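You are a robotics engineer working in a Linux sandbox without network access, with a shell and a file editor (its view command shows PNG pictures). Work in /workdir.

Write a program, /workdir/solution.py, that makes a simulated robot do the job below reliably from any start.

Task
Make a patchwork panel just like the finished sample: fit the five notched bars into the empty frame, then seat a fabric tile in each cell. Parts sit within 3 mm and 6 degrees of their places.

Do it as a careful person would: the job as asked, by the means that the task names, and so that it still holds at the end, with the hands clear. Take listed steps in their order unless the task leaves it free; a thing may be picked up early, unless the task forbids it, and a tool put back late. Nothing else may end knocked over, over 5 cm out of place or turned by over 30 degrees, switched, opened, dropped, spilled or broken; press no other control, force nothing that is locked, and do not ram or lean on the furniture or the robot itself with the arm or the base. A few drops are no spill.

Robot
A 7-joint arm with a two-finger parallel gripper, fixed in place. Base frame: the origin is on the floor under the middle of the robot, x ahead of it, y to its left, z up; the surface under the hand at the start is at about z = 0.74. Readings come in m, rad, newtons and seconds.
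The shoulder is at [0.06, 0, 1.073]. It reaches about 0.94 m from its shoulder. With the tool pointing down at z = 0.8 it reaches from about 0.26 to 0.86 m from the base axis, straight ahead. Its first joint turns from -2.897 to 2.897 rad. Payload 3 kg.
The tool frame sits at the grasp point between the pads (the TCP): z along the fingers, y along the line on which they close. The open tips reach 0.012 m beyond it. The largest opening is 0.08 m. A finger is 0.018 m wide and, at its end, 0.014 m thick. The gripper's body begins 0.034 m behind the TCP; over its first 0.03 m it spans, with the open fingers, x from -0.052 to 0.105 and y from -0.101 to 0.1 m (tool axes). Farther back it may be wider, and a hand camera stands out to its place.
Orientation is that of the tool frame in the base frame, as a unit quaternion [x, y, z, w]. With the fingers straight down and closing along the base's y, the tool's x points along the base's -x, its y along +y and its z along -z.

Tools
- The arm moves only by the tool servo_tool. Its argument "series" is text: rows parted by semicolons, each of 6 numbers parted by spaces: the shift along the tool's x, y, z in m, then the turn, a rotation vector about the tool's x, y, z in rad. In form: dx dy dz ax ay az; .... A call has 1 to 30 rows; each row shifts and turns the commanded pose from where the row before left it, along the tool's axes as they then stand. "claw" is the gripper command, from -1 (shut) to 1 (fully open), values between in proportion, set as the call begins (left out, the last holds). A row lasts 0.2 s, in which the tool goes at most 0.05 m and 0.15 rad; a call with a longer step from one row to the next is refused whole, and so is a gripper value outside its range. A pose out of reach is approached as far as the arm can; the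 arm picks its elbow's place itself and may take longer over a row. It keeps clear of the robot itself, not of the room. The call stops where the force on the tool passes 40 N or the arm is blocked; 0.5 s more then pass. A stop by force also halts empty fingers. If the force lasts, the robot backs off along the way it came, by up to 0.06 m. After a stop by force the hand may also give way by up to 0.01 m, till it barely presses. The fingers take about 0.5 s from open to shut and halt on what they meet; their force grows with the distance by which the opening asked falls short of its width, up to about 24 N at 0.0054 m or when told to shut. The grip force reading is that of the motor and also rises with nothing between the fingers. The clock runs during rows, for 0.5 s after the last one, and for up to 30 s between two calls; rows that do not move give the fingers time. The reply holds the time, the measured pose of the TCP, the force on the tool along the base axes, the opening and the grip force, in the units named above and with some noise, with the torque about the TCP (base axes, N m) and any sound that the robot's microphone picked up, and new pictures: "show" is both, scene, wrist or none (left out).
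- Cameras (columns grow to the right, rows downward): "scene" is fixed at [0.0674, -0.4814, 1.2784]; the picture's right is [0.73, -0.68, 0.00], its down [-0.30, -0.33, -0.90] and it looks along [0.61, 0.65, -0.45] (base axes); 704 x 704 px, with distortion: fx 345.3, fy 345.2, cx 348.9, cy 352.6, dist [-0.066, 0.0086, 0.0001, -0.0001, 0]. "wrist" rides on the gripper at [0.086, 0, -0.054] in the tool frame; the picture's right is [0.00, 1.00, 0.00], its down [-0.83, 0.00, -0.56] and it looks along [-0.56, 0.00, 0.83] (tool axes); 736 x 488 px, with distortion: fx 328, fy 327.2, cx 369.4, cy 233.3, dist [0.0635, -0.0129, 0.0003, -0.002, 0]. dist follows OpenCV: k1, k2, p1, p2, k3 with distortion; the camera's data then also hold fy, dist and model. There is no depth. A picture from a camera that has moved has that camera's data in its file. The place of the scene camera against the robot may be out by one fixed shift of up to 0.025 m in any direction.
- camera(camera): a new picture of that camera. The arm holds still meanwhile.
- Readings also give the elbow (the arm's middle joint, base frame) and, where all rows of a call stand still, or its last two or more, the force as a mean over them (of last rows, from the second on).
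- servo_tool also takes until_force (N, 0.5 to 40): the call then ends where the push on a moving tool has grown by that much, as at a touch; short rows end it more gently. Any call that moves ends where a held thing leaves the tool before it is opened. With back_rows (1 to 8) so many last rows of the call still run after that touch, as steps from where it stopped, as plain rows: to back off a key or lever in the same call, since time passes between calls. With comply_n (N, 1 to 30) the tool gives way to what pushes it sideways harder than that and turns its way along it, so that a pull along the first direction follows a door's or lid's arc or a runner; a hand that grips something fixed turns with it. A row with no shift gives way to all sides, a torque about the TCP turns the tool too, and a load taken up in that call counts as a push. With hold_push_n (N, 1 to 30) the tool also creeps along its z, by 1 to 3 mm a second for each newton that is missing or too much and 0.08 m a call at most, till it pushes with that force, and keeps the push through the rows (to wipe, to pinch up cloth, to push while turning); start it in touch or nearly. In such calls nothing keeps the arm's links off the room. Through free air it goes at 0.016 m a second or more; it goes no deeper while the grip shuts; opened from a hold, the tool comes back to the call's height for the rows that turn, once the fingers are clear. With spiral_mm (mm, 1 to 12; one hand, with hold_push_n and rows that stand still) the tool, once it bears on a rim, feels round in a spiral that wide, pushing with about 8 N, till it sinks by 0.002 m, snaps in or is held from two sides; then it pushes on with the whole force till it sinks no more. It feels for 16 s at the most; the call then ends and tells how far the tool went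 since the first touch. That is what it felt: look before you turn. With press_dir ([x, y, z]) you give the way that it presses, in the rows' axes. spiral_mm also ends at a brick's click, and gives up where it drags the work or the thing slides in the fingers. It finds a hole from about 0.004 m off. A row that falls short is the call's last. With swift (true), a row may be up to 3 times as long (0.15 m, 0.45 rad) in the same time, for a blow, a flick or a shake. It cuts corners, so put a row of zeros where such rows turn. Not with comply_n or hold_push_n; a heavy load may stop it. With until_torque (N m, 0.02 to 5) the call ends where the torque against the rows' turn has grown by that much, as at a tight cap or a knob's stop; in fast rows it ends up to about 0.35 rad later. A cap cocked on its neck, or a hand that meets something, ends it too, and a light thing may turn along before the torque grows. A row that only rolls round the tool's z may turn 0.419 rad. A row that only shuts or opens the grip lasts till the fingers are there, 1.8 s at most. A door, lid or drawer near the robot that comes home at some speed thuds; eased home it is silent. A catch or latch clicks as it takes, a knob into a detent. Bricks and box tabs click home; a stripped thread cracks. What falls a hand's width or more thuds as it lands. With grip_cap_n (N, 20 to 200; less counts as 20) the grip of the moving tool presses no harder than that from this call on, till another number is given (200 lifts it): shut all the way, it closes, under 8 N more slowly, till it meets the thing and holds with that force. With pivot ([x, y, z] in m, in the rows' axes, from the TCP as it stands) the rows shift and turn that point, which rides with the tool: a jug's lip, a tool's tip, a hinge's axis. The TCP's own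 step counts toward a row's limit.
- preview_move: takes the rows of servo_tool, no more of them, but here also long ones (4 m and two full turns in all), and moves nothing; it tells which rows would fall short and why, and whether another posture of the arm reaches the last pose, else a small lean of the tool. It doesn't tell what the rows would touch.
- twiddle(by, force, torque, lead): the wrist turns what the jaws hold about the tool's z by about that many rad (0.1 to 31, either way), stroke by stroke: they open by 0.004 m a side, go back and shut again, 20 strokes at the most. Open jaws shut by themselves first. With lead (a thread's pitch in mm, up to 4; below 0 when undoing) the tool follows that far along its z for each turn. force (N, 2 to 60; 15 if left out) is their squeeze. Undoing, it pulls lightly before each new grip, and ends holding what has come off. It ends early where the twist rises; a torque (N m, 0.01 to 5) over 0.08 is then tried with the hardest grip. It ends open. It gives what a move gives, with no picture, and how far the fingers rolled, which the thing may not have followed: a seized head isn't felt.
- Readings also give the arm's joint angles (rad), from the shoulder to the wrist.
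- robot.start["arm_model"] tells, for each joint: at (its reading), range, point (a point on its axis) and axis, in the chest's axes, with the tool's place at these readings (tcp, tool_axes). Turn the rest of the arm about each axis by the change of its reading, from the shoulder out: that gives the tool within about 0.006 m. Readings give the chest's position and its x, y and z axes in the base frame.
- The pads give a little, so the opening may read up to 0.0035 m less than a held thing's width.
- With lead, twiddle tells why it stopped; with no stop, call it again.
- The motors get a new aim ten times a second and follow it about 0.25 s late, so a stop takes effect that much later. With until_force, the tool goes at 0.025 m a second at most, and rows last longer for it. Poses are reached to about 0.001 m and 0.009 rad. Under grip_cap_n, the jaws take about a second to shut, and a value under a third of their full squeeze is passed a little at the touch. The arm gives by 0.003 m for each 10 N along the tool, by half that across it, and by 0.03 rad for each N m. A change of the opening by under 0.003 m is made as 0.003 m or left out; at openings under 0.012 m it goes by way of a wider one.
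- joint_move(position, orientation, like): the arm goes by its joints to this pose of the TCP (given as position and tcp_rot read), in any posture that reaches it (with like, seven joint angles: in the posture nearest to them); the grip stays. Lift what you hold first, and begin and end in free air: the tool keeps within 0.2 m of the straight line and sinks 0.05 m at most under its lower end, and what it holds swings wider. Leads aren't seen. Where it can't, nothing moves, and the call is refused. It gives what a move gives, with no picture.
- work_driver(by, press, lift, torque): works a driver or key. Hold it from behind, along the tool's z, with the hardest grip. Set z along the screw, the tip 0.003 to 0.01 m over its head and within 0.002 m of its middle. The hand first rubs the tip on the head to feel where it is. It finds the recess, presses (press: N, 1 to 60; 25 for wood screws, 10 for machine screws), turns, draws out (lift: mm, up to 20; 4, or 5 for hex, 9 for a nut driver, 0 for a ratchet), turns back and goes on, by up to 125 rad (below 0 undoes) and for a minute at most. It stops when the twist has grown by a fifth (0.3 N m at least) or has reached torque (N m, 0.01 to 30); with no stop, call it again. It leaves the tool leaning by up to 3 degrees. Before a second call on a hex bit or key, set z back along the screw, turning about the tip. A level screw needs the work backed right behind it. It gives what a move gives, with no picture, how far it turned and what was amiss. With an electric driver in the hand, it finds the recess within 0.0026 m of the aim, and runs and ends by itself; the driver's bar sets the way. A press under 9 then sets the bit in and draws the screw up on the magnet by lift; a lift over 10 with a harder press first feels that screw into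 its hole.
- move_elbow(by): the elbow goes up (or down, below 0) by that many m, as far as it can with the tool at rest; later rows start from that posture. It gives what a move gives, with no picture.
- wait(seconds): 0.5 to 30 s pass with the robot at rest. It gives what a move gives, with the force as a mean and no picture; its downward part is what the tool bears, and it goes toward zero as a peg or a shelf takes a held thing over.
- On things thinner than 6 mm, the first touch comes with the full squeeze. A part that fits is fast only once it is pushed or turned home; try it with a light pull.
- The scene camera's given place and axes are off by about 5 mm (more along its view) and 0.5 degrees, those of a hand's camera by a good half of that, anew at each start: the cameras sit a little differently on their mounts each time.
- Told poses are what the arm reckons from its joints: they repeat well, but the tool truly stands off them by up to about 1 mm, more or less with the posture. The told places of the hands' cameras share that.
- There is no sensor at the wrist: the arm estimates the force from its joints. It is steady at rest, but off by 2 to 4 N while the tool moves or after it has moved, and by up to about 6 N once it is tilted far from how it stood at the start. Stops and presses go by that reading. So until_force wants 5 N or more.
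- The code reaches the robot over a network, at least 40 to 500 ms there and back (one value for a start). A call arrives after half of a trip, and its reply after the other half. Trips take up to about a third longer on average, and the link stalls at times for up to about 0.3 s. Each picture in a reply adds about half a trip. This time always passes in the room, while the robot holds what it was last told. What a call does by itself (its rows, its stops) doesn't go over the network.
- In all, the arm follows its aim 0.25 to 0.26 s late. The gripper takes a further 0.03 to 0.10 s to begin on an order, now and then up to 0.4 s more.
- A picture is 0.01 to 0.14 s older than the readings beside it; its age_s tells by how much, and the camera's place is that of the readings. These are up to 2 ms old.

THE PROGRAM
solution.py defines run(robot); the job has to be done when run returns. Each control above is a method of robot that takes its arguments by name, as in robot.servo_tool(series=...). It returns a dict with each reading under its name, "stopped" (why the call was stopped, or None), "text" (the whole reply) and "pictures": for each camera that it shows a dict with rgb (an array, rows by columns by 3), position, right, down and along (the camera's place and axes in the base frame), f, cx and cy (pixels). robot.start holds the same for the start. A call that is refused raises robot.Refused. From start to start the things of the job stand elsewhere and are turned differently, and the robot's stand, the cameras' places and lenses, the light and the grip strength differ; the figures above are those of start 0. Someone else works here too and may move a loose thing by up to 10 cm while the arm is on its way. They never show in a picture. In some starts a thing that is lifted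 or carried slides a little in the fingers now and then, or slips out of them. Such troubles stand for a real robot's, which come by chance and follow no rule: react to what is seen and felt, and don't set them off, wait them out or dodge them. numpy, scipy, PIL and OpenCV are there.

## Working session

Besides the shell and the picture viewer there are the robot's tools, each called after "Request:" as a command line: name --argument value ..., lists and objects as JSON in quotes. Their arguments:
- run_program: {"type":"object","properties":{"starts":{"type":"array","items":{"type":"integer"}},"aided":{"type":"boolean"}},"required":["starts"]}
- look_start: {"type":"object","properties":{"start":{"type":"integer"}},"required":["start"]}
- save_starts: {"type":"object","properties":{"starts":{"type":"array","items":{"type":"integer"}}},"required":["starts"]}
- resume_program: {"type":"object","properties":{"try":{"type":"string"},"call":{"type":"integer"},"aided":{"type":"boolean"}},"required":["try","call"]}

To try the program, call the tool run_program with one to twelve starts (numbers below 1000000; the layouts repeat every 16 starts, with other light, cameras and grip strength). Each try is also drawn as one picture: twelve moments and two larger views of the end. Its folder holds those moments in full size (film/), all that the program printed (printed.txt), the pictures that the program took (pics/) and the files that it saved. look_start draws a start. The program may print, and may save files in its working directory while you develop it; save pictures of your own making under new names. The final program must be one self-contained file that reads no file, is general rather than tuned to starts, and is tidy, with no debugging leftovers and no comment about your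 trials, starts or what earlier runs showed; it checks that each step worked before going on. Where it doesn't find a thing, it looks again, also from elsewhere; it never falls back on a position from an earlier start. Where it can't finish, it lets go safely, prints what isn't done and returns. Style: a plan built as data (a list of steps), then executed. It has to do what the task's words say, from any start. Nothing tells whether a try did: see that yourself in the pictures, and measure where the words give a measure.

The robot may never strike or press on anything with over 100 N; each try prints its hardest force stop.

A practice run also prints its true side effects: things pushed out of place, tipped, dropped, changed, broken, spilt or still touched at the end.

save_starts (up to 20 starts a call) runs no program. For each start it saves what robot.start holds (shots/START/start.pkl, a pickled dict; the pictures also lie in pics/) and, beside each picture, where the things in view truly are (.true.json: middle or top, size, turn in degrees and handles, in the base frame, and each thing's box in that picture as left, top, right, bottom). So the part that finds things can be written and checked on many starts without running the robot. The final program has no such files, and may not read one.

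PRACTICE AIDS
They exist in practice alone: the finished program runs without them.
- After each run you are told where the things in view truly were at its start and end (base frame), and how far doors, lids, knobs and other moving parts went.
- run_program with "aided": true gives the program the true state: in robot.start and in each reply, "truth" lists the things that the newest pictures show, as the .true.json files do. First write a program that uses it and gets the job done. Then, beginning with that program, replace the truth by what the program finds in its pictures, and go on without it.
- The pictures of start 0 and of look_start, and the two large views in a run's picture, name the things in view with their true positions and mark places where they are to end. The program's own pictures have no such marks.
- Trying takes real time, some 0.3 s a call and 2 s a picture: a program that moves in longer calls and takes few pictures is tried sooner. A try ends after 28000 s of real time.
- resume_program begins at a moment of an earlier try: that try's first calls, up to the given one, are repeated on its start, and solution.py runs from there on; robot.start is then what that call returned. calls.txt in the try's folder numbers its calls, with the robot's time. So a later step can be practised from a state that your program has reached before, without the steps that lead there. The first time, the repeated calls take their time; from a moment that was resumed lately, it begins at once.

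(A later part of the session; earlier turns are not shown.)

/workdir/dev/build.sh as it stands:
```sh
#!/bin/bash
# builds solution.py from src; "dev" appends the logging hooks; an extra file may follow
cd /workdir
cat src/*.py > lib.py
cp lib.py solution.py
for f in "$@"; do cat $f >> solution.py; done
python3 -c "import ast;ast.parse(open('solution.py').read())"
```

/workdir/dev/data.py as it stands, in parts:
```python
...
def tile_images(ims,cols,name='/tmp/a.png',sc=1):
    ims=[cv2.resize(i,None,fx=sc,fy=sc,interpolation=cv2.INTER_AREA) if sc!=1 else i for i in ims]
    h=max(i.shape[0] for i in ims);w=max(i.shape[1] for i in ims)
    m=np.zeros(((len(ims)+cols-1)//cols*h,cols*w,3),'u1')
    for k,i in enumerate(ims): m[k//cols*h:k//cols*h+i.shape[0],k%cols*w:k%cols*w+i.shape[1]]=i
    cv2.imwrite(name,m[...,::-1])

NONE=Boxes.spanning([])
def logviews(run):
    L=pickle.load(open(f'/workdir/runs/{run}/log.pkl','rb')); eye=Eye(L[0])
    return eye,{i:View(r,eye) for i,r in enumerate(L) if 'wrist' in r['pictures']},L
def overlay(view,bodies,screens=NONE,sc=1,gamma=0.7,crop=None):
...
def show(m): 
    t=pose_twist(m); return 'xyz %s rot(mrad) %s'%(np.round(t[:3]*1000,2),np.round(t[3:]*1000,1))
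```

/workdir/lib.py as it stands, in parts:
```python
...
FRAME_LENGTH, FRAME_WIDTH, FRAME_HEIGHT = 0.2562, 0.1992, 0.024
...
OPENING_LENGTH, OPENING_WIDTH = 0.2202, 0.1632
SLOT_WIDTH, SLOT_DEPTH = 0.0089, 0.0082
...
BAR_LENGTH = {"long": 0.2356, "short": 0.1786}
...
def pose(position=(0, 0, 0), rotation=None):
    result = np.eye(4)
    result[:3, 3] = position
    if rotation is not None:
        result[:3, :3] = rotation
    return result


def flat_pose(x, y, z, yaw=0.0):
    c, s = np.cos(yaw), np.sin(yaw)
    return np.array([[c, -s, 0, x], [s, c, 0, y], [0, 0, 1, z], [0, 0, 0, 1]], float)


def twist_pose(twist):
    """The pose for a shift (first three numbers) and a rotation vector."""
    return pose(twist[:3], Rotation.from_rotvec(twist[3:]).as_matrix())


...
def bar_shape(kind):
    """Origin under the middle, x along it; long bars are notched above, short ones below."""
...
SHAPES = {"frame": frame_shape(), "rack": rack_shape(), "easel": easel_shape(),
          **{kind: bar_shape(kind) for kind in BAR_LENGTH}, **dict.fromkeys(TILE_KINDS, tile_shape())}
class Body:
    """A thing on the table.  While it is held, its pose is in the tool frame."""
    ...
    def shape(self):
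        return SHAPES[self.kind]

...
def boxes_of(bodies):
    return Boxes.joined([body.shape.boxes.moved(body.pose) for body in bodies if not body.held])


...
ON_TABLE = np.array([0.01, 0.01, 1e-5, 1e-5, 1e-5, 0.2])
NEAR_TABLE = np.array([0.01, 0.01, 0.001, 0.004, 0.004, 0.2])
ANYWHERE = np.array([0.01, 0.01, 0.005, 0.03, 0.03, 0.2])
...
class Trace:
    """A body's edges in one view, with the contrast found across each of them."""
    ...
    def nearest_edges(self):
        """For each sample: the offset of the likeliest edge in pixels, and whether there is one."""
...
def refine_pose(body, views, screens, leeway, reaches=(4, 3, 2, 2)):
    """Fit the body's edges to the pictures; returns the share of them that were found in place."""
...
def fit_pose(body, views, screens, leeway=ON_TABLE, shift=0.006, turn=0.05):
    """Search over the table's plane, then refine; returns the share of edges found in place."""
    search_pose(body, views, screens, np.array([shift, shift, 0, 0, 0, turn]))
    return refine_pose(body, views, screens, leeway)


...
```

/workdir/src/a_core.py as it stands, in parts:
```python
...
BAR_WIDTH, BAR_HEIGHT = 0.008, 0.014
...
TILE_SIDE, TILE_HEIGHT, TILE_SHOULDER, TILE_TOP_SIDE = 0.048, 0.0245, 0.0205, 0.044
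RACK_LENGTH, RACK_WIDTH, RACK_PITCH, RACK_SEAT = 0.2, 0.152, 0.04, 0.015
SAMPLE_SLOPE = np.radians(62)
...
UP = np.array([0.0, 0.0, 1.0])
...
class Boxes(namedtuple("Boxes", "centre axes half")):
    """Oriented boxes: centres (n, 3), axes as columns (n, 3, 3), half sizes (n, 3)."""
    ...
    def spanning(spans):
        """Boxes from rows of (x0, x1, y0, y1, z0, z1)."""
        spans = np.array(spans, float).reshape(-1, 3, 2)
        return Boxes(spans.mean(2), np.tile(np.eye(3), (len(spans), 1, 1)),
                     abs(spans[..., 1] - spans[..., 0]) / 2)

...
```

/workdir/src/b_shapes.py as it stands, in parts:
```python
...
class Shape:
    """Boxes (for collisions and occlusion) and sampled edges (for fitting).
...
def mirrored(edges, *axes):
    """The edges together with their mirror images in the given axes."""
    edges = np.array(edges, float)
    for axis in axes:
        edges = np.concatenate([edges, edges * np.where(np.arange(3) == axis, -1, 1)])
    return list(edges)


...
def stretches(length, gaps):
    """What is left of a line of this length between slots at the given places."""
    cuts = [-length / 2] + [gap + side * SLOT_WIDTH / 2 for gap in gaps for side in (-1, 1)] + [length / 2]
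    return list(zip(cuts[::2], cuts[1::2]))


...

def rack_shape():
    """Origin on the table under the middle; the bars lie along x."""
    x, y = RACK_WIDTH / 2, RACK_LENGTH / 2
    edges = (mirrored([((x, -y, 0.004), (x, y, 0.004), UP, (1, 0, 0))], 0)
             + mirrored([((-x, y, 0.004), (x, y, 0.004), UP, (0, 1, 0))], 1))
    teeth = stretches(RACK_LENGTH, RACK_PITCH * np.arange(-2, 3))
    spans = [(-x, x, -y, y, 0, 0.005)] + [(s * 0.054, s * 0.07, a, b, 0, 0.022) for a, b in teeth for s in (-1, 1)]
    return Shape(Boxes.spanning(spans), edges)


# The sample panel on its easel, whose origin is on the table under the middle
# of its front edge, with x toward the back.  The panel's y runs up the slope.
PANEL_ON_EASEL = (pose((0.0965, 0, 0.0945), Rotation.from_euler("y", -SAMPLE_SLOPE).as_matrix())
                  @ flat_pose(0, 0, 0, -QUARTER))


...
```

View /tmp/a.png

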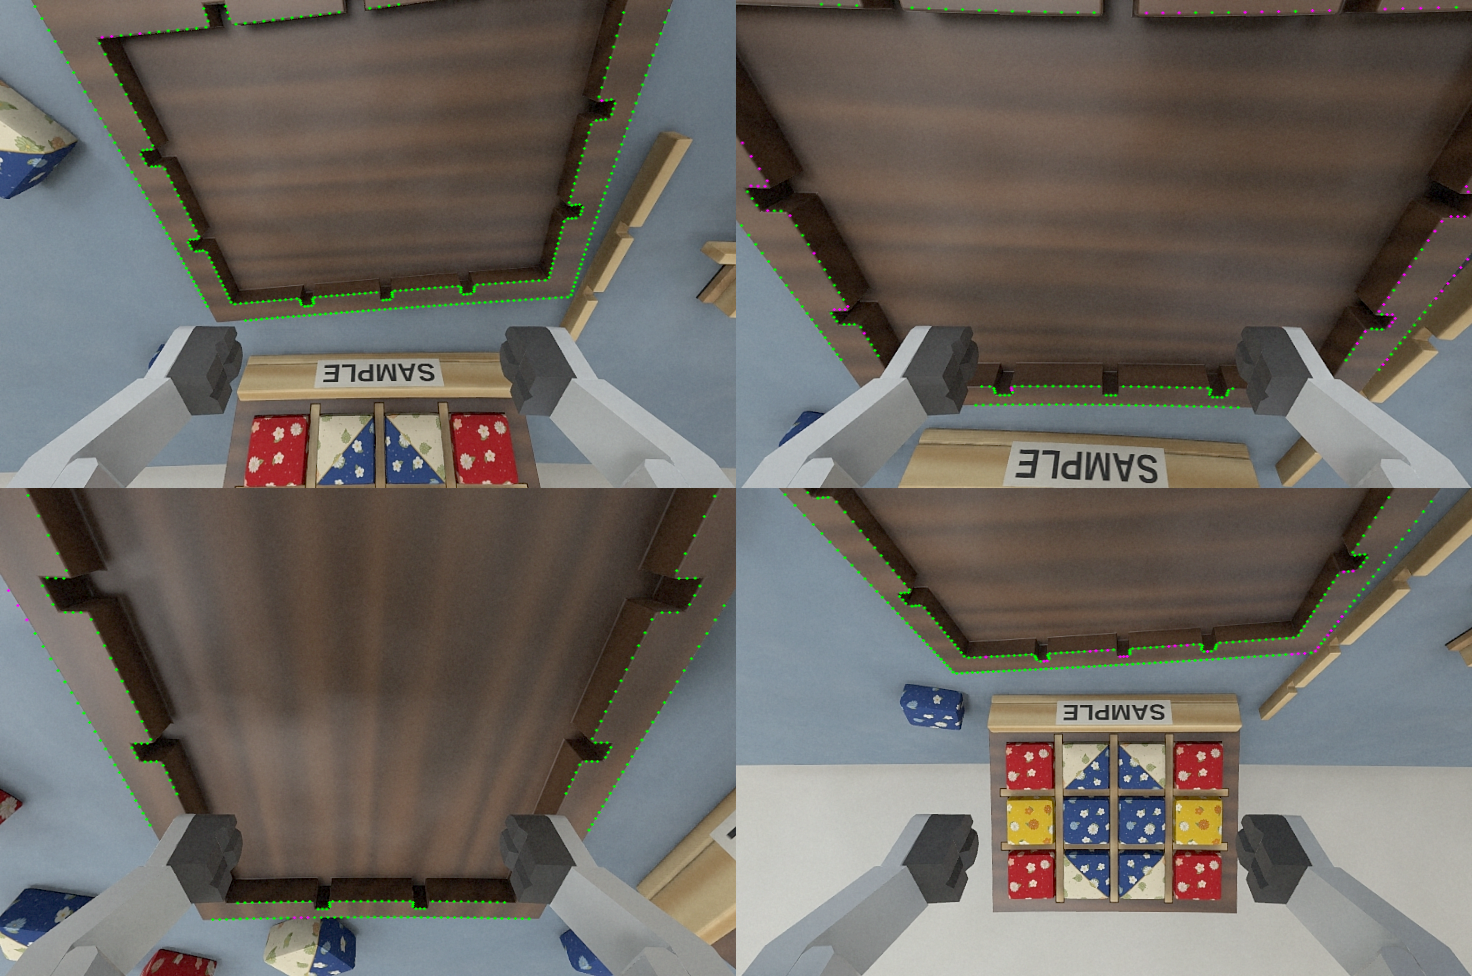

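```bash
cd /workdir && cat > dev/dims.py <<'E'
import sys,time; sys.path.insert(0,'dev')
from data import *
import lib
def getp(n):
    if n=='round': return None
    if n in ('long','short'): return lib.BAR_LENGTH[n]
    return getattr(lib,n)
def build(kind,P):
    for n,v in P.items():
        if n in ('long','short'): lib.BAR_LENGTH[n]=v
        elif n!='round': setattr(lib,n,v)
    s={'frame':lib.frame_shape,'long':lambda:lib.bar_shape('long'),'short':lambda:lib.bar_shape('short'),'rack':lib.rack_shape,'easel':lib.easel_shape}.get(kind,lib.tile_shape)()
    if 'round' in P: s.rounding=P['round']
    lib.SHAPES[kind]=s
def fitdims(groups,P,iters=6,pix=3,sig=0.001):
    # groups: list of (body, views, screens, leeway)
    names=list(P); kinds={g[0].kind for g in groups}; P0=dict(P)
    for it in range(iters):
        for k in kinds: build(k,P)
        for b,vs,sc,lee in groups: refine_pose(b,vs,sc,lee,(pix,2))
        T=[[Trace(b,v,sc,lambda j:pix) for v in vs] for b,vs,sc,lee in groups]
        D=[]
        for n in names:
            Q=dict(P); Q[n]+=1e-7
            for k in kinds: build(k,Q)
            D.append(np.concatenate([((Trace(b,v,sc,lambda j:1).pixels-t.pixels)*t.across).sum(1)/1e-7 for (b,vs,sc,lee),ts in zip(groups,T) for v,t in zip(vs,ts)]))
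        for k in kinds: build(k,P)
        D=np.array(D).T; N=len(D); J=np.zeros((N,6*len(groups))); o=[];f=[];a=0
        for g,ts in enumerate(T):
            for t in ts:
                J[a:a+len(t.pixels),6*g:6*g+6]=t.jacobian; a+=len(t.pixels); oo,ff=t.nearest_edges(); o.append(oo); f.append(ff)
        o=np.concatenate(o);f=np.concatenate(f); A=np.c_[D,J][f]; o=o[f]
        S=np.diag(np.r_[np.full(len(names),1/sig**2),np.concatenate([4/g[3]**2 for g in groups])]); x=np.zeros(A.shape[1])
        for s in (1.5,1,.7,.5,.5,.5):
            W=A.T/(1+((o-A@x)/s)**2); x=np.linalg.solve(W@A+S,W@o)
        for n,d in zip(names,x): P[n]+=d
        for g,G in enumerate(groups): G[0].pose=G[0].pose@twist_pose(x[len(names)+6*g:][:6])
        sd=np.sqrt(np.diag(np.linalg.inv(W@A+S)))[:len(names)]
    print(len(o),'med',np.median(abs(o-A@x)).round(3),{n:(round(P[n]*1000,2),round(s*1000,2)) for n,s in zip(names,sd)})
    for k in kinds: build(k,P)
if __name__=='__main__':
    eye,V,L=logviews('002_start0'); eye.mount=eye.told_mount@np.load('/tmp/mount0.npy')
    G=[]
    for i in (5,6,7,8,9):
        b=Body('frame',flat_pose(.6696,.0515,.74,-1.4679)); fit_pose(b,[V[i]],NONE,ANYWHERE); G.append((b,[V[i]],NONE,ANYWHERE))
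    fitdims(G,{n:getp(n) for n in 'FRAME_LENGTH FRAME_WIDTH OPENING_LENGTH OPENING_WIDTH SLOT_WIDTH SLOT_DEPTH'.split()}|{'round':.0005})
    fitdims(G,{n:getp(n) for n in 'FRAME_LENGTH FRAME_WIDTH OPENING_LENGTH OPENING_WIDTH SLOT_WIDTH SLOT_DEPTH'.split()}|{'round':.0001},sig=0.001)
    T={}
    for r in L:
        for t in r.get('truth',[]): T[(t['name'],tuple(t['centre']))]=t
    for t in T.values(): print({k:v for k,v in t.items() if k!='box'})
E
python3 dev/dims.py
```

```text
1210 med 0.12 {'FRAME_LENGTH': (np.float64(255.69), np.float64(0.37)), 'FRAME_WIDTH': (np.float64(198.75), np.float64(0.41)), 'OPENING_LENGTH': (np.float64(220.19), np.float64(0.36)), 'OPENING_WIDTH': (np.float64(162.99), np.float64(0.24)), 'SLOT_WIDTH': (np.float64(8.78), np.float64(0.21)), 'SLOT_DEPTH': (np.float64(7.97), np.float64(0.07)), 'round': (np.float64(0.32), np.float64(0.4))}
1216 med 0.116 {'FRAME_LENGTH': (np.float64(255.9), np.float64(0.36)), 'FRAME_WIDTH': (np.float64(198.73), np.float64(0.4)), 'OPENING_LENGTH': (np.float64(220.14), np.float64(0.35)), 'OPENING_WIDTH': (np.float64(162.76), np.float64(0.22)), 'SLOT_WIDTH': (np.float64(8.68), np.float64(0.2)), 'SLOT_DEPTH': (np.float64(7.97), np.float64(0.07)), 'round': (np.float64(0.5), np.float64(0.38))}
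{'name': 'empty panel frame', 'centre': [0.671, 0.052, 0.752], 'size': [0.257, 0.2, 0.024], 'yaw': -84.0, 'tilt': 0, 'foot_top_z': [0.74, 0.764]}
{'name': 'long lattice bar', 'centre': [0.767, 0.216, 0.747], 'size': [0.236, 0.008, 0.014], 'yaw': -1.0, 'tilt': 0, 'foot_top_z': [0.74, 0.754]}
{'name': 'long lattice bar', 'centre': [0.724, 0.381, 0.762], 'size': [0.236, 0.008, 0.014], 'yaw': -92.0, 'tilt': 0, 'foot_top_z': [0.755, 0.769]}
{'name': 'short lattice bar', 'centre': [0.684, 0.383, 0.762], 'size': [0.179, 0.008, 0.014], 'yaw': -92.0, 'tilt': 180, 'foot_top_z': [0.755, 0.769]}
{'name': 'short lattice bar', 'centre': [0.644, 0.384, 0.762], 'size': [0.179, 0.008, 0.014], 'yaw': -92.0, 'tilt': 180, 'foot_top_z': [0.755, 0.769]}
{'name': 'short lattice bar', 'centre': [0.604, 0.386, 0.762], 'size': [0.179, 0.008, 0.014], 'yaw': -92.0, 'tilt': 180, 'foot_top_z': [0.755, 0.769]}
{'name': 'red fabric tile', 'centre': [0.512, -0.323, 0.752], 'size': [0.048, 0.048, 0.025], 'yaw': -147.0, 'tilt': 0, 'foot_top_z': [0.74, 0.765]}
{'name': 'two-colour fabric tile', 'centre': [0.483, -0.127, 0.752], 'size': [0.048, 0.048, 0.025], 'yaw': 163.0, 'tilt': 0, 'foot_top_z': [0.74, 0.765]}
{'name': 'two-colour fabric tile', 'centre': [0.648, -0.149, 0.752], 'size': [0.048, 0.048, 0.025], 'yaw': 127.0, 'tilt': 0, 'foot_top_z': [0.74, 0.765]}
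{'name': 'red fabric tile', 'centre': [0.537, -0.215, 0.752], 'size': [0.048, 0.048, 0.025], 'yaw': -29.0, 'tilt': 0, 'foot_top_z': [0.74, 0.765]}
{'name': 'yellow fabric tile', 'centre': [0.408, 0.3, 0.752], 'size': [0.048, 0.048, 0.025], 'yaw': 22.0, 'tilt': 0, 'foot_top_z': [0.74, 0.765]}
{'name': 'blue fabric tile', 'centre': [0.865, -0.121, 0.752], 'size': [0.048, 0.048, 0.025], 'yaw': -108.0, 'tilt': 0, 'foot_top_z': [0.74, 0.765]}
{'name': 'blue fabric tile', 'centre': [0.43, 0.406, 0.752], 'size': [0.048, 0.048, 0.025], 'yaw': -1.0, 'tilt': 0, 'foot_top_z': [0.74, 0.765]}
{'name': 'yellow fabric tile', 'centre': [0.338, -0.085, 0.752], 'size': [0.048, 0.048, 0.025], 'yaw': -165.0, 'tilt': 0, 'foot_top_z': [0.74, 0.765]}
{'name': 'red fabric tile', 'centre': [0.468, -0.011, 0.752], 'size': [0.048, 0.048, 0.025], 'yaw': -57.0, 'tilt': 0, 'foot_top_z': [0.74, 0.765]}
{'name': 'two-colour fabric tile', 'centre': [0.502, 0.194, 0.752], 'size': [0.048, 0.048, 0.025], 'yaw': 130.0, 'tilt': 0, 'foot_top_z': [0.74, 0.765]}
```

```bash
cd /workdir && cat > dev/t2.py <<'E'
import sys; sys.path.insert(0,'dev')
from dims import *
eye,V,L=logviews('002_start0'); eye.mount=eye.told_mount@np.load('/tmp/mount0.npy')
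r=np.radians(-92)
bars=[Body('long',flat_pose(.724,.381,.755,r))]+[Body('short',flat_pose(x,y,.755,r)) for x,y in ((.684,.383),(.644,.384),(.604,.386))]
rack=Body('rack',flat_pose(.684,.383,.74,r))
vs=[V[i] for i in (1,2,3,4)]
print(fit_pose(rack,vs,boxes_of(bars)),show(rack.pose))
G=[]
for b in bars:
    sc=boxes_of([rack]+[o for o in bars if o is not b])
    print(fit_pose(b,vs,sc,NEAR_TABLE,shift=.003,turn=.02),show(b.pose))
    for v in vs:
        c=Body(b.kind,b.pose); G.append((c,[v],sc,NEAR_TABLE/3))
fitdims(G,{n:getp(n) for n in 'long short BAR_WIDTH BAR_HEIGHT SLOT_WIDTH'.split()}|{'round':.0005})
tile_images([overlay(v,[g[0] for g in G if g[1][0] is v]+[rack],sc=1.3) for v in vs],2)
E
python3 dev/t2.py
```

```text
0.8235294117647058 xyz [683.06 383.05 740.  ] rot(mrad) [   -0.      0.  -1609.9]
0.8683473389355743 xyz [722.97 381.04 754.38] rot(mrad) [   -0.7    -3.5 -1610.6]
0.9007751937984496 xyz [683.05 382.44 754.44] rot(mrad) [    0.2    -2.9 -1610.2]
0.9664 xyz [643.21 384.01 754.44] rot(mrad) [   -0.7    -2.6 -1610.6]
0.9074380165289256 xyz [603.24 385.72 754.47] rot(mrad) [   -1.8    -2.4 -1610.9]
2590 med 0.174 {'long': (np.float64(235.07), np.float64(0.43)), 'short': (np.float64(178.9), np.float64(0.16)), 'BAR_WIDTH': (np.float64(7.93), np.float64(0.06)), 'BAR_HEIGHT': (np.float64(13.34), np.float64(0.08)), 'SLOT_WIDTH': (np.float64(8.93), np.float64(0.11)), 'round': (np.float64(0.51), np.float64(0.14))}
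```

View /tmp/a.png

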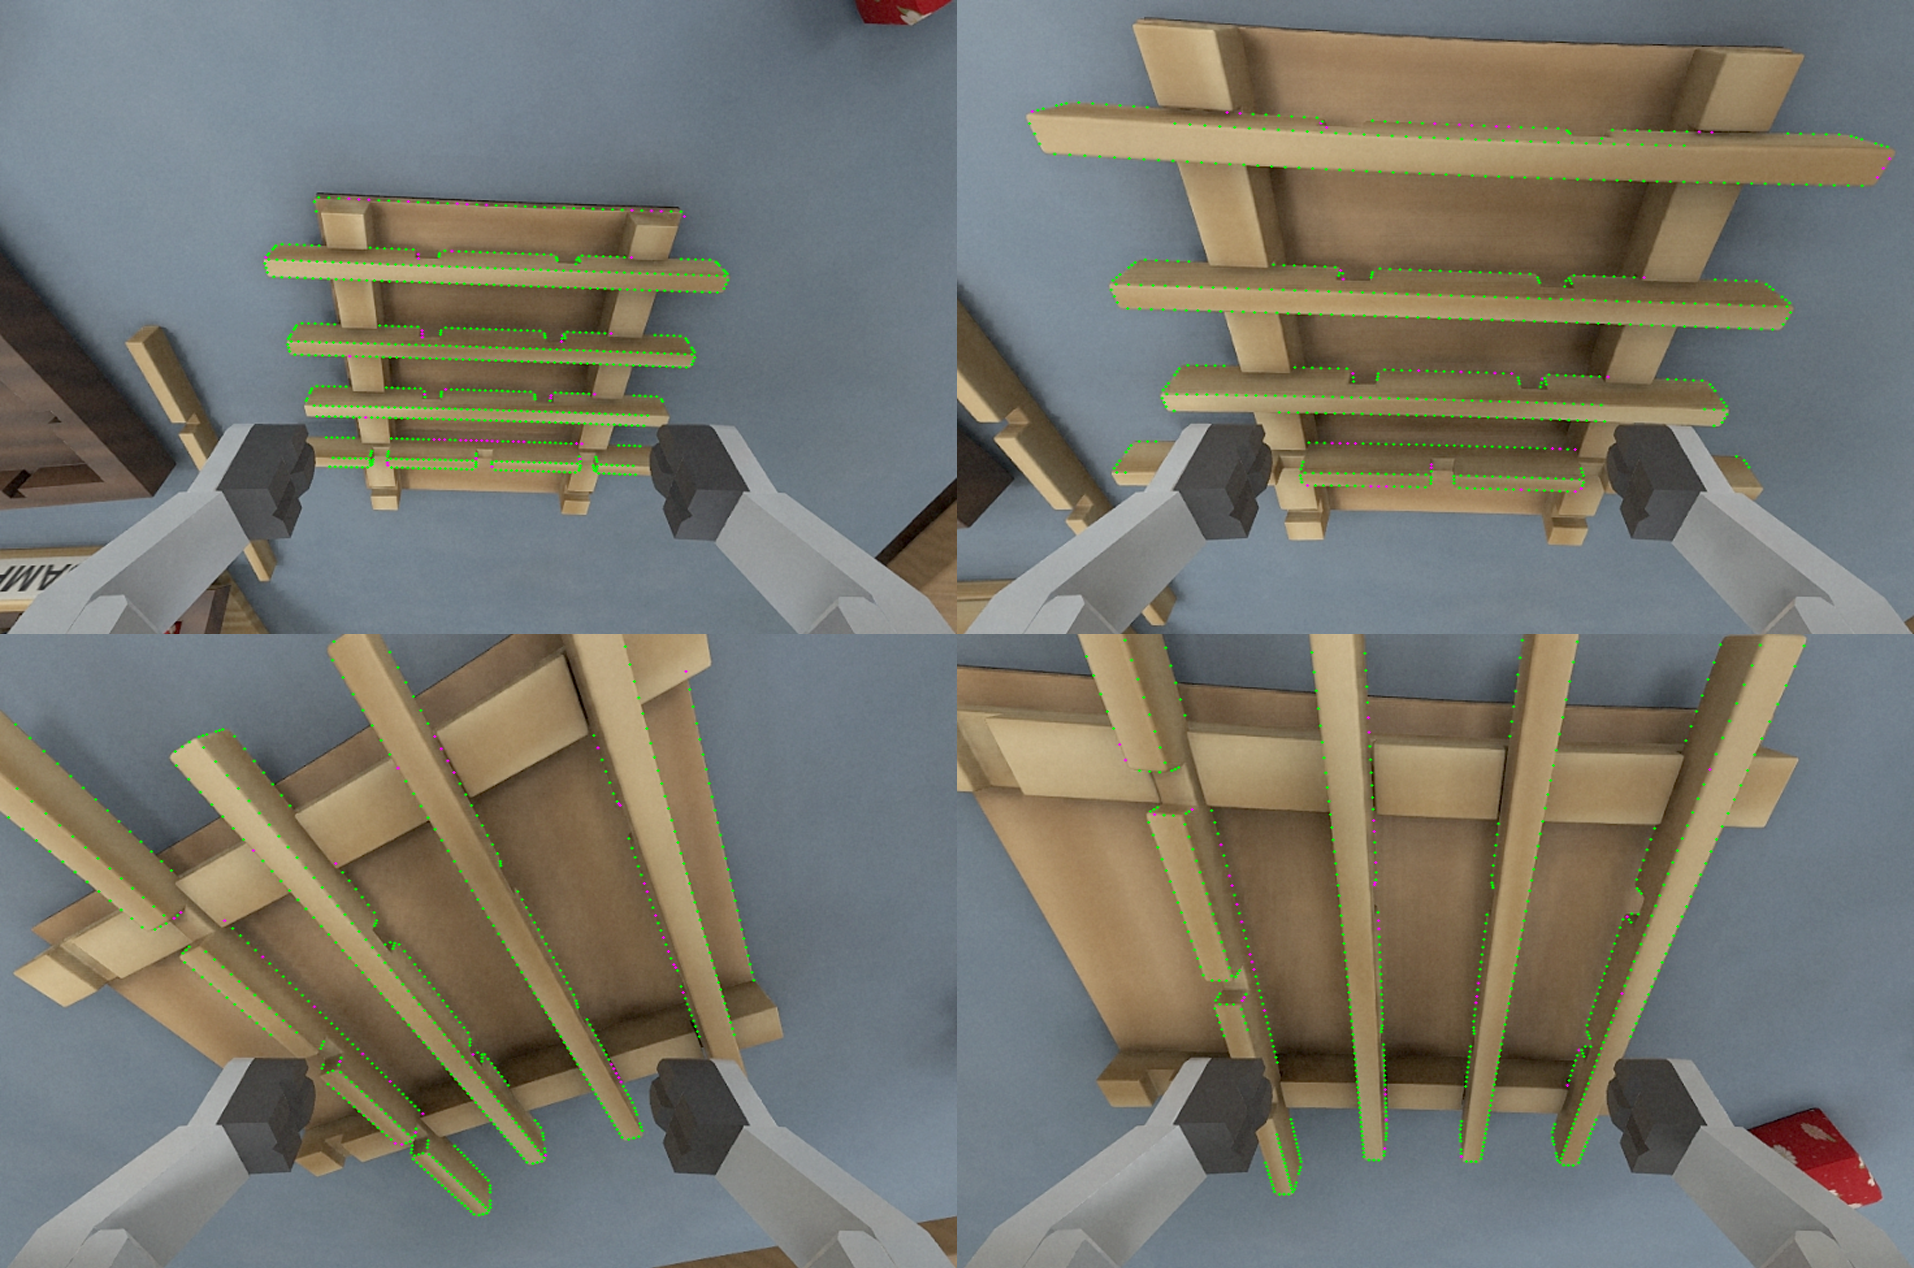

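```bash
cd /workdir && python3 - <<'E'
import re
s=open('src/b_shapes.py').read()
a=s.index('def rack_shape'); b=s.index('# The sample panel')
s=s[:a]+'''def rack_shape():
    """Origin on the table under the middle; the bars lie along x, across two toothed rails."""
    x, y, z = RACK_WIDTH / 2, RACK_LENGTH / 2, RACK_PLATE
    teeth = stretches(RACK_LENGTH, RACK_PITCH * np.arange(-2, 3))
    edges = [((x, -y, z), (x, y, z), UP, (1, 0, 0))]
    edges += mirrored([((0, y, z), (RAIL_INNER, y, z), UP, (0, 1, 0))], 1)
    edges += [((rail, a, RAIL_TOP), (rail, b, RAIL_TOP), UP, (side, 0, 0))
              for a, b in teeth for rail, side in ((RAIL_INNER, -1), (RAIL_OUTER, 1))]
    edges += mirrored([((RAIL_INNER, y, RAIL_TOP), (RAIL_OUTER, y, RAIL_TOP), UP, (0, 1, 0))], 1)
    spans = [(s * RAIL_INNER, s * RAIL_OUTER, a, b, 0, top)
             for a, b, top in [(-y, y, RACK_SEAT), *((a, b, RAIL_TOP) for a, b in teeth)] for s in (-1, 1)]
    return Shape(Boxes.spanning([(-x, x, -y, y, 0, z), *spans]), mirrored(edges, 0), rounding=0.0005)


'''+s[b:]
open('src/b_shapes.py','w').write(s)
s=open('src/a_core.py').read()
s=s.replace("RACK_LENGTH, RACK_WIDTH, RACK_PITCH, RACK_SEAT = 0.2, 0.152, 0.04, 0.015","RACK_LENGTH, RACK_WIDTH, RACK_PLATE, RACK_PITCH, RACK_SEAT = 0.2, 0.152, 0.004, 0.04, 0.0148\nRAIL_INNER, RAIL_OUTER, RAIL_TOP = 0.054, 0.07, 0.021")
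open('src/a_core.py','w').write(s)
E
dev/build.sh
cat > dev/t2.py <<'E'
import sys; sys.path.insert(0,'dev')
from dims import *
eye,V,L=logviews('002_start0'); eye.mount=eye.told_mount@np.load('/tmp/mount0.npy')
r=np.radians(-92.25)
bars=[Body('long',flat_pose(.723,.381,.7545,r))]+[Body('short',flat_pose(x,y,.7545,r)) for x,y in ((.683,.3825),(.6432,.384),(.6032,.3857))]
rack=Body('rack',flat_pose(.683,.383,.74,r))
vs=[V[i] for i in (1,2,3,4)]
P={n:getp(n) for n in 'RACK_LENGTH RACK_WIDTH RACK_PLATE RAIL_INNER RAIL_OUTER RAIL_TOP'.split()}
P.update(RAIL_INNER=.050,RAIL_OUTER=.065,RAIL_TOP=.0215)
fitdims([(rack,vs,boxes_of(bars),ON_TABLE/30)],P,pix=14,sig=.005)
fitdims([(rack,vs,boxes_of(bars),ON_TABLE)],P,pix=4,sig=.005)
tile_images([overlay(v,[rack],boxes_of(bars),sc=1) for v in vs],2)
E
python3 dev/t2.py
```

```text
Traceback (most recent call last):
  File "/workdir/dev/t2.py", line 10, in <module>
    fitdims([(rack,vs,boxes_of(bars),ON_TABLE/30)],P,pix=14,sig=.005)
    ~~~~~~~^^^^^^^^^^^^^^^^^^^^^^^^^^^^^^^^^^^^^^^^^^^^^^^^^^^^^^^^^^
  File "/workdir/dev/dims.py", line 26, in fitdims
    D.append(np.concatenate([((Trace(b,v,sc,lambda j:1).pixels-t.pixels)*t.across).sum(1)/1e-7 for (b,vs,sc,lee),ts in zip(groups,T) for v,t in zip(vs,ts)]))
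                               ~~~~~~~~~~~~~~~~~~~~~~~~~~~~~~~^~~~~~~~~
ValueError: operands could not be broadcast together with shapes (234,2) (230,2) 
```

View /tmp/a.png

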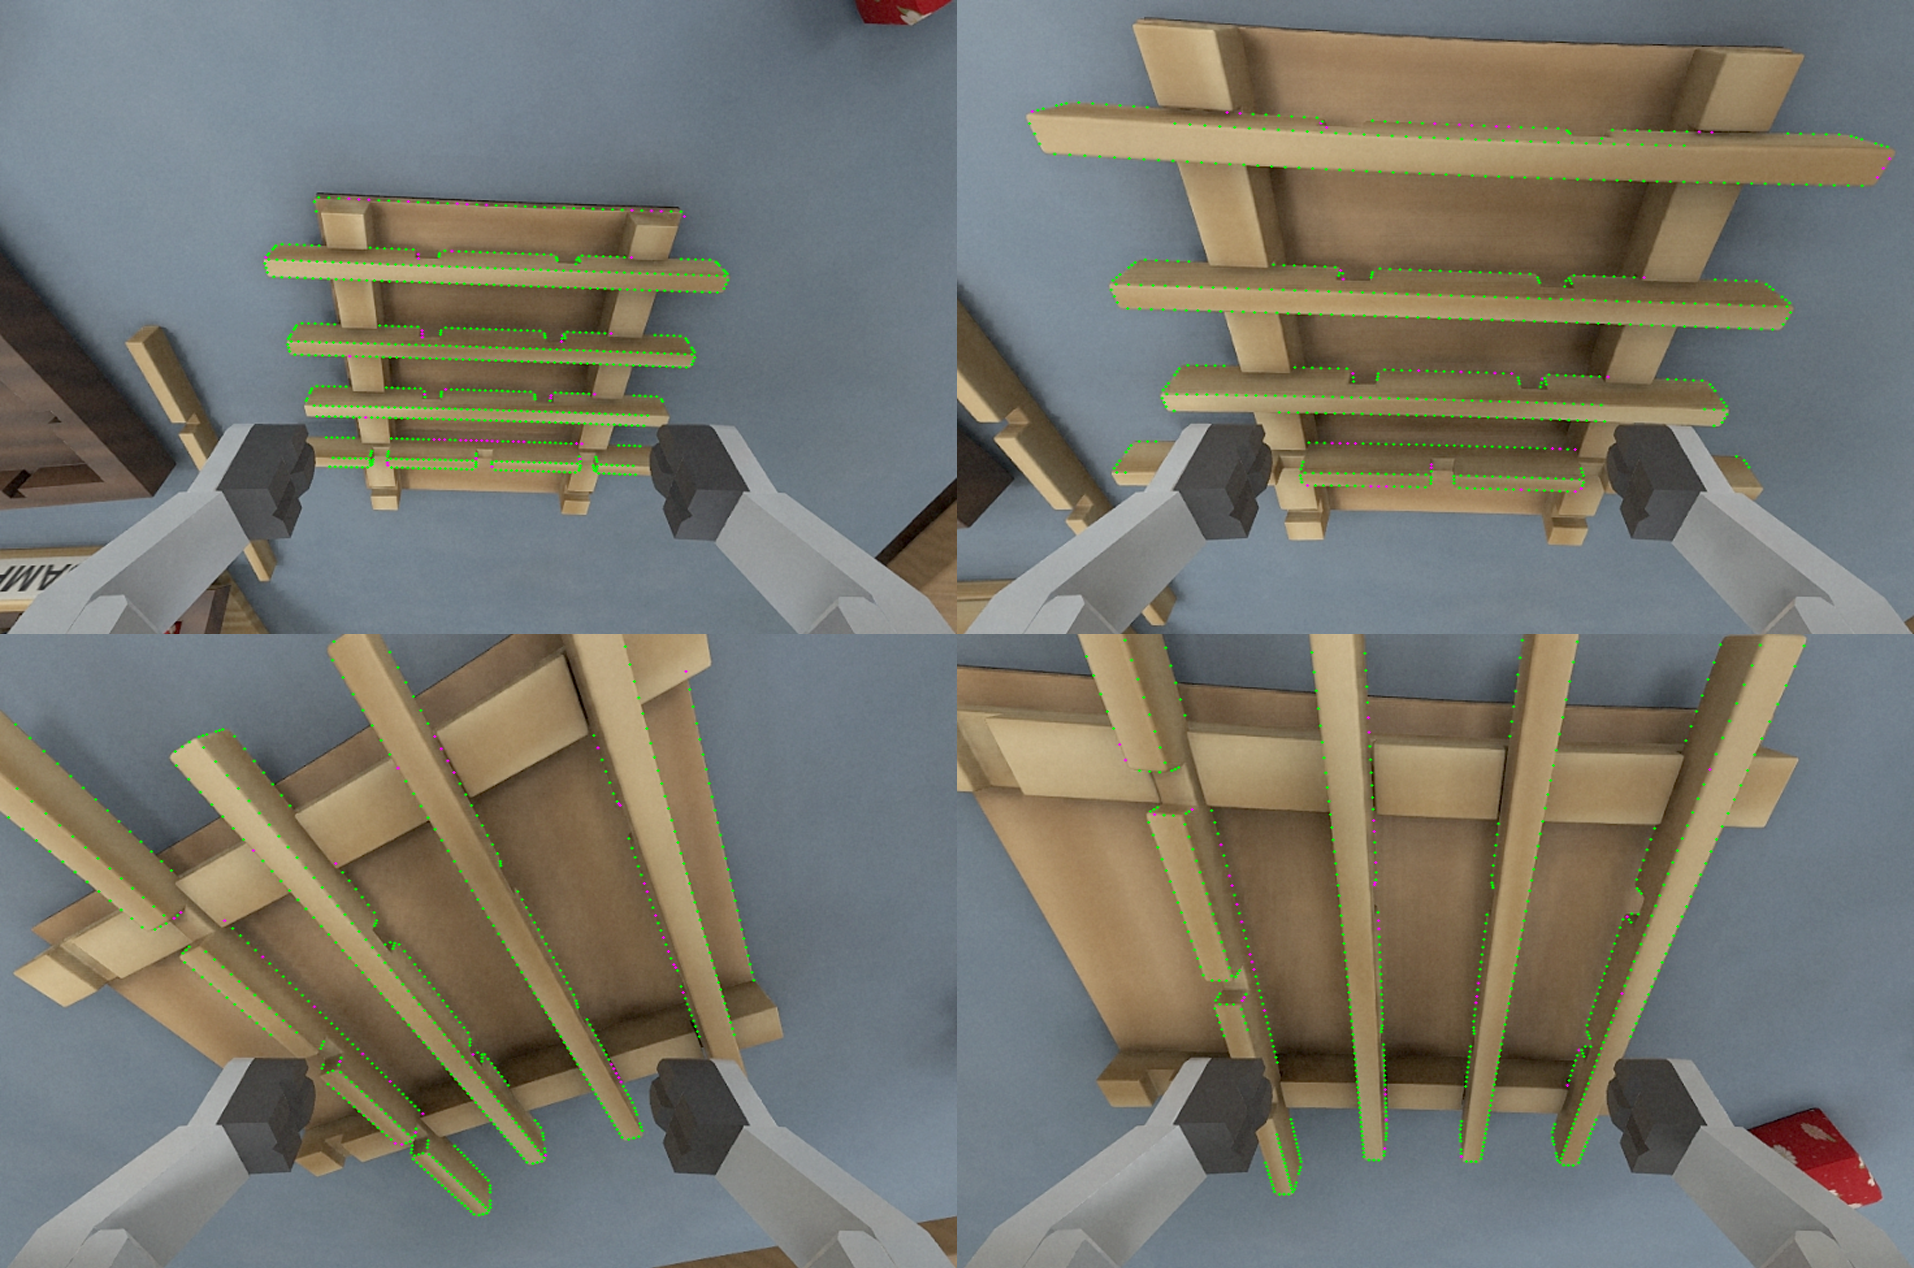

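```bash
cd /workdir && sed -i 's/RAIL_INNER=.050,RAIL_OUTER=.065/RAIL_INNER=.0503,RAIL_OUTER=.0651/' dev/t2.py && cat >> dev/t2.py <<'E'
A=[overlay(v,[rack],boxes_of(bars),sc=1) for v in vs[1:3]]
eye,V,L=logviews('004_start0'); eye.mount=eye.told_mount@np.load('/tmp/mount0.npy')
t=Body('blue',flat_pose(.4295,.406,.74,np.radians(-1)))
vs=[V[i] for i in (16,17,18,19)]
print(fit_pose(t,vs,NONE,NEAR_TABLE,shift=.004),show(t.pose))
G=[(Body('blue',t.pose),[v],NONE,NEAR_TABLE/3) for v in vs]
eye,V,L=logviews('002_start0'); eye.mount=eye.told_mount@np.load('/tmp/mount0.npy')
for k,x,y,a,idx in (('yellow',.4075,.3,22,(12,)),('blue',.4295,.406,-1,(13,)),('two-colour',.5015,.194,130,(10,11))):
    t=Body(k,flat_pose(x,y,.74,np.radians(a))); print(fit_pose(t,[V[i] for i in idx],NONE,NEAR_TABLE/3,shift=.004),show(t.pose))
    G+=[(Body(k,t.pose),[V[i]],NONE,NEAR_TABLE/3) for i in idx]
fitdims(G,{n:getp(n)+1e-5 for n in 'TILE_SIDE TILE_HEIGHT TILE_SHOULDER TILE_TOP_SIDE'.split()},pix=4,sig=.003)
tile_images(A,2)
tile_images([overlay(g[1][0],[g[0]],sc=1.6,crop=20) for g in G],4,'/tmp/b.png')
E
python3 dev/t2.py && python3 -c "
import cv2,numpy as np
a=cv2.imread('/tmp/a.png');b=cv2.imread('/tmp/b.png');w=max(a.shape[1],b.shape[1])
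cv2.imwrite('/tmp/a.png',np.vstack([np.pad(i,((0,0),(0,w-i.shape[1]),(0,0))) for i in (a,b)]))"
```

```text
675 med 0.245 {'RACK_LENGTH': (np.float64(199.03), np.float64(0.23)), 'RACK_WIDTH': (np.float64(149.31), np.float64(0.29)), 'RACK_PLATE': (np.float64(5.77), np.float64(0.14)), 'RAIL_INNER': (np.float64(51.6), np.float64(0.04)), 'RAIL_OUTER': (np.float64(67.61), np.float64(0.07)), 'RAIL_TOP': (np.float64(20.05), np.float64(0.08))}
675 med 0.238 {'RACK_LENGTH': (np.float64(199.3), np.float64(0.24)), 'RACK_WIDTH': (np.float64(149.44), np.float64(0.3)), 'RACK_PLATE': (np.float64(5.61), np.float64(0.15)), 'RAIL_INNER': (np.float64(51.61), np.float64(0.04)), 'RAIL_OUTER': (np.float64(67.62), np.float64(0.07)), 'RAIL_TOP': (np.float64(20.03), np.float64(0.08))}
0.5711111111111111 xyz [431.07 406.07 739.  ] rot(mrad) [-0.1  0.6 -9. ]
0.4649122807017544 xyz [407.8  299.77 739.83] rot(mrad) [  0.   -0.  390.2]
0.5350877192982456 xyz [430.48 405.17 739.83] rot(mrad) [ -0.   -0.  -10.6]
0.45614035087719296 xyz [502.55 193.68 739.92] rot(mrad) [  -0.     0.  2271.2]
928 med 0.233 {'TILE_SIDE': (np.float64(47.26), np.float64(0.07)), 'TILE_HEIGHT': (np.float64(22.6), np.float64(0.18)), 'TILE_SHOULDER': (np.float64(21.06), np.float64(0.12)), 'TILE_TOP_SIDE': (np.float64(44.52), np.float64(0.53))}
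```

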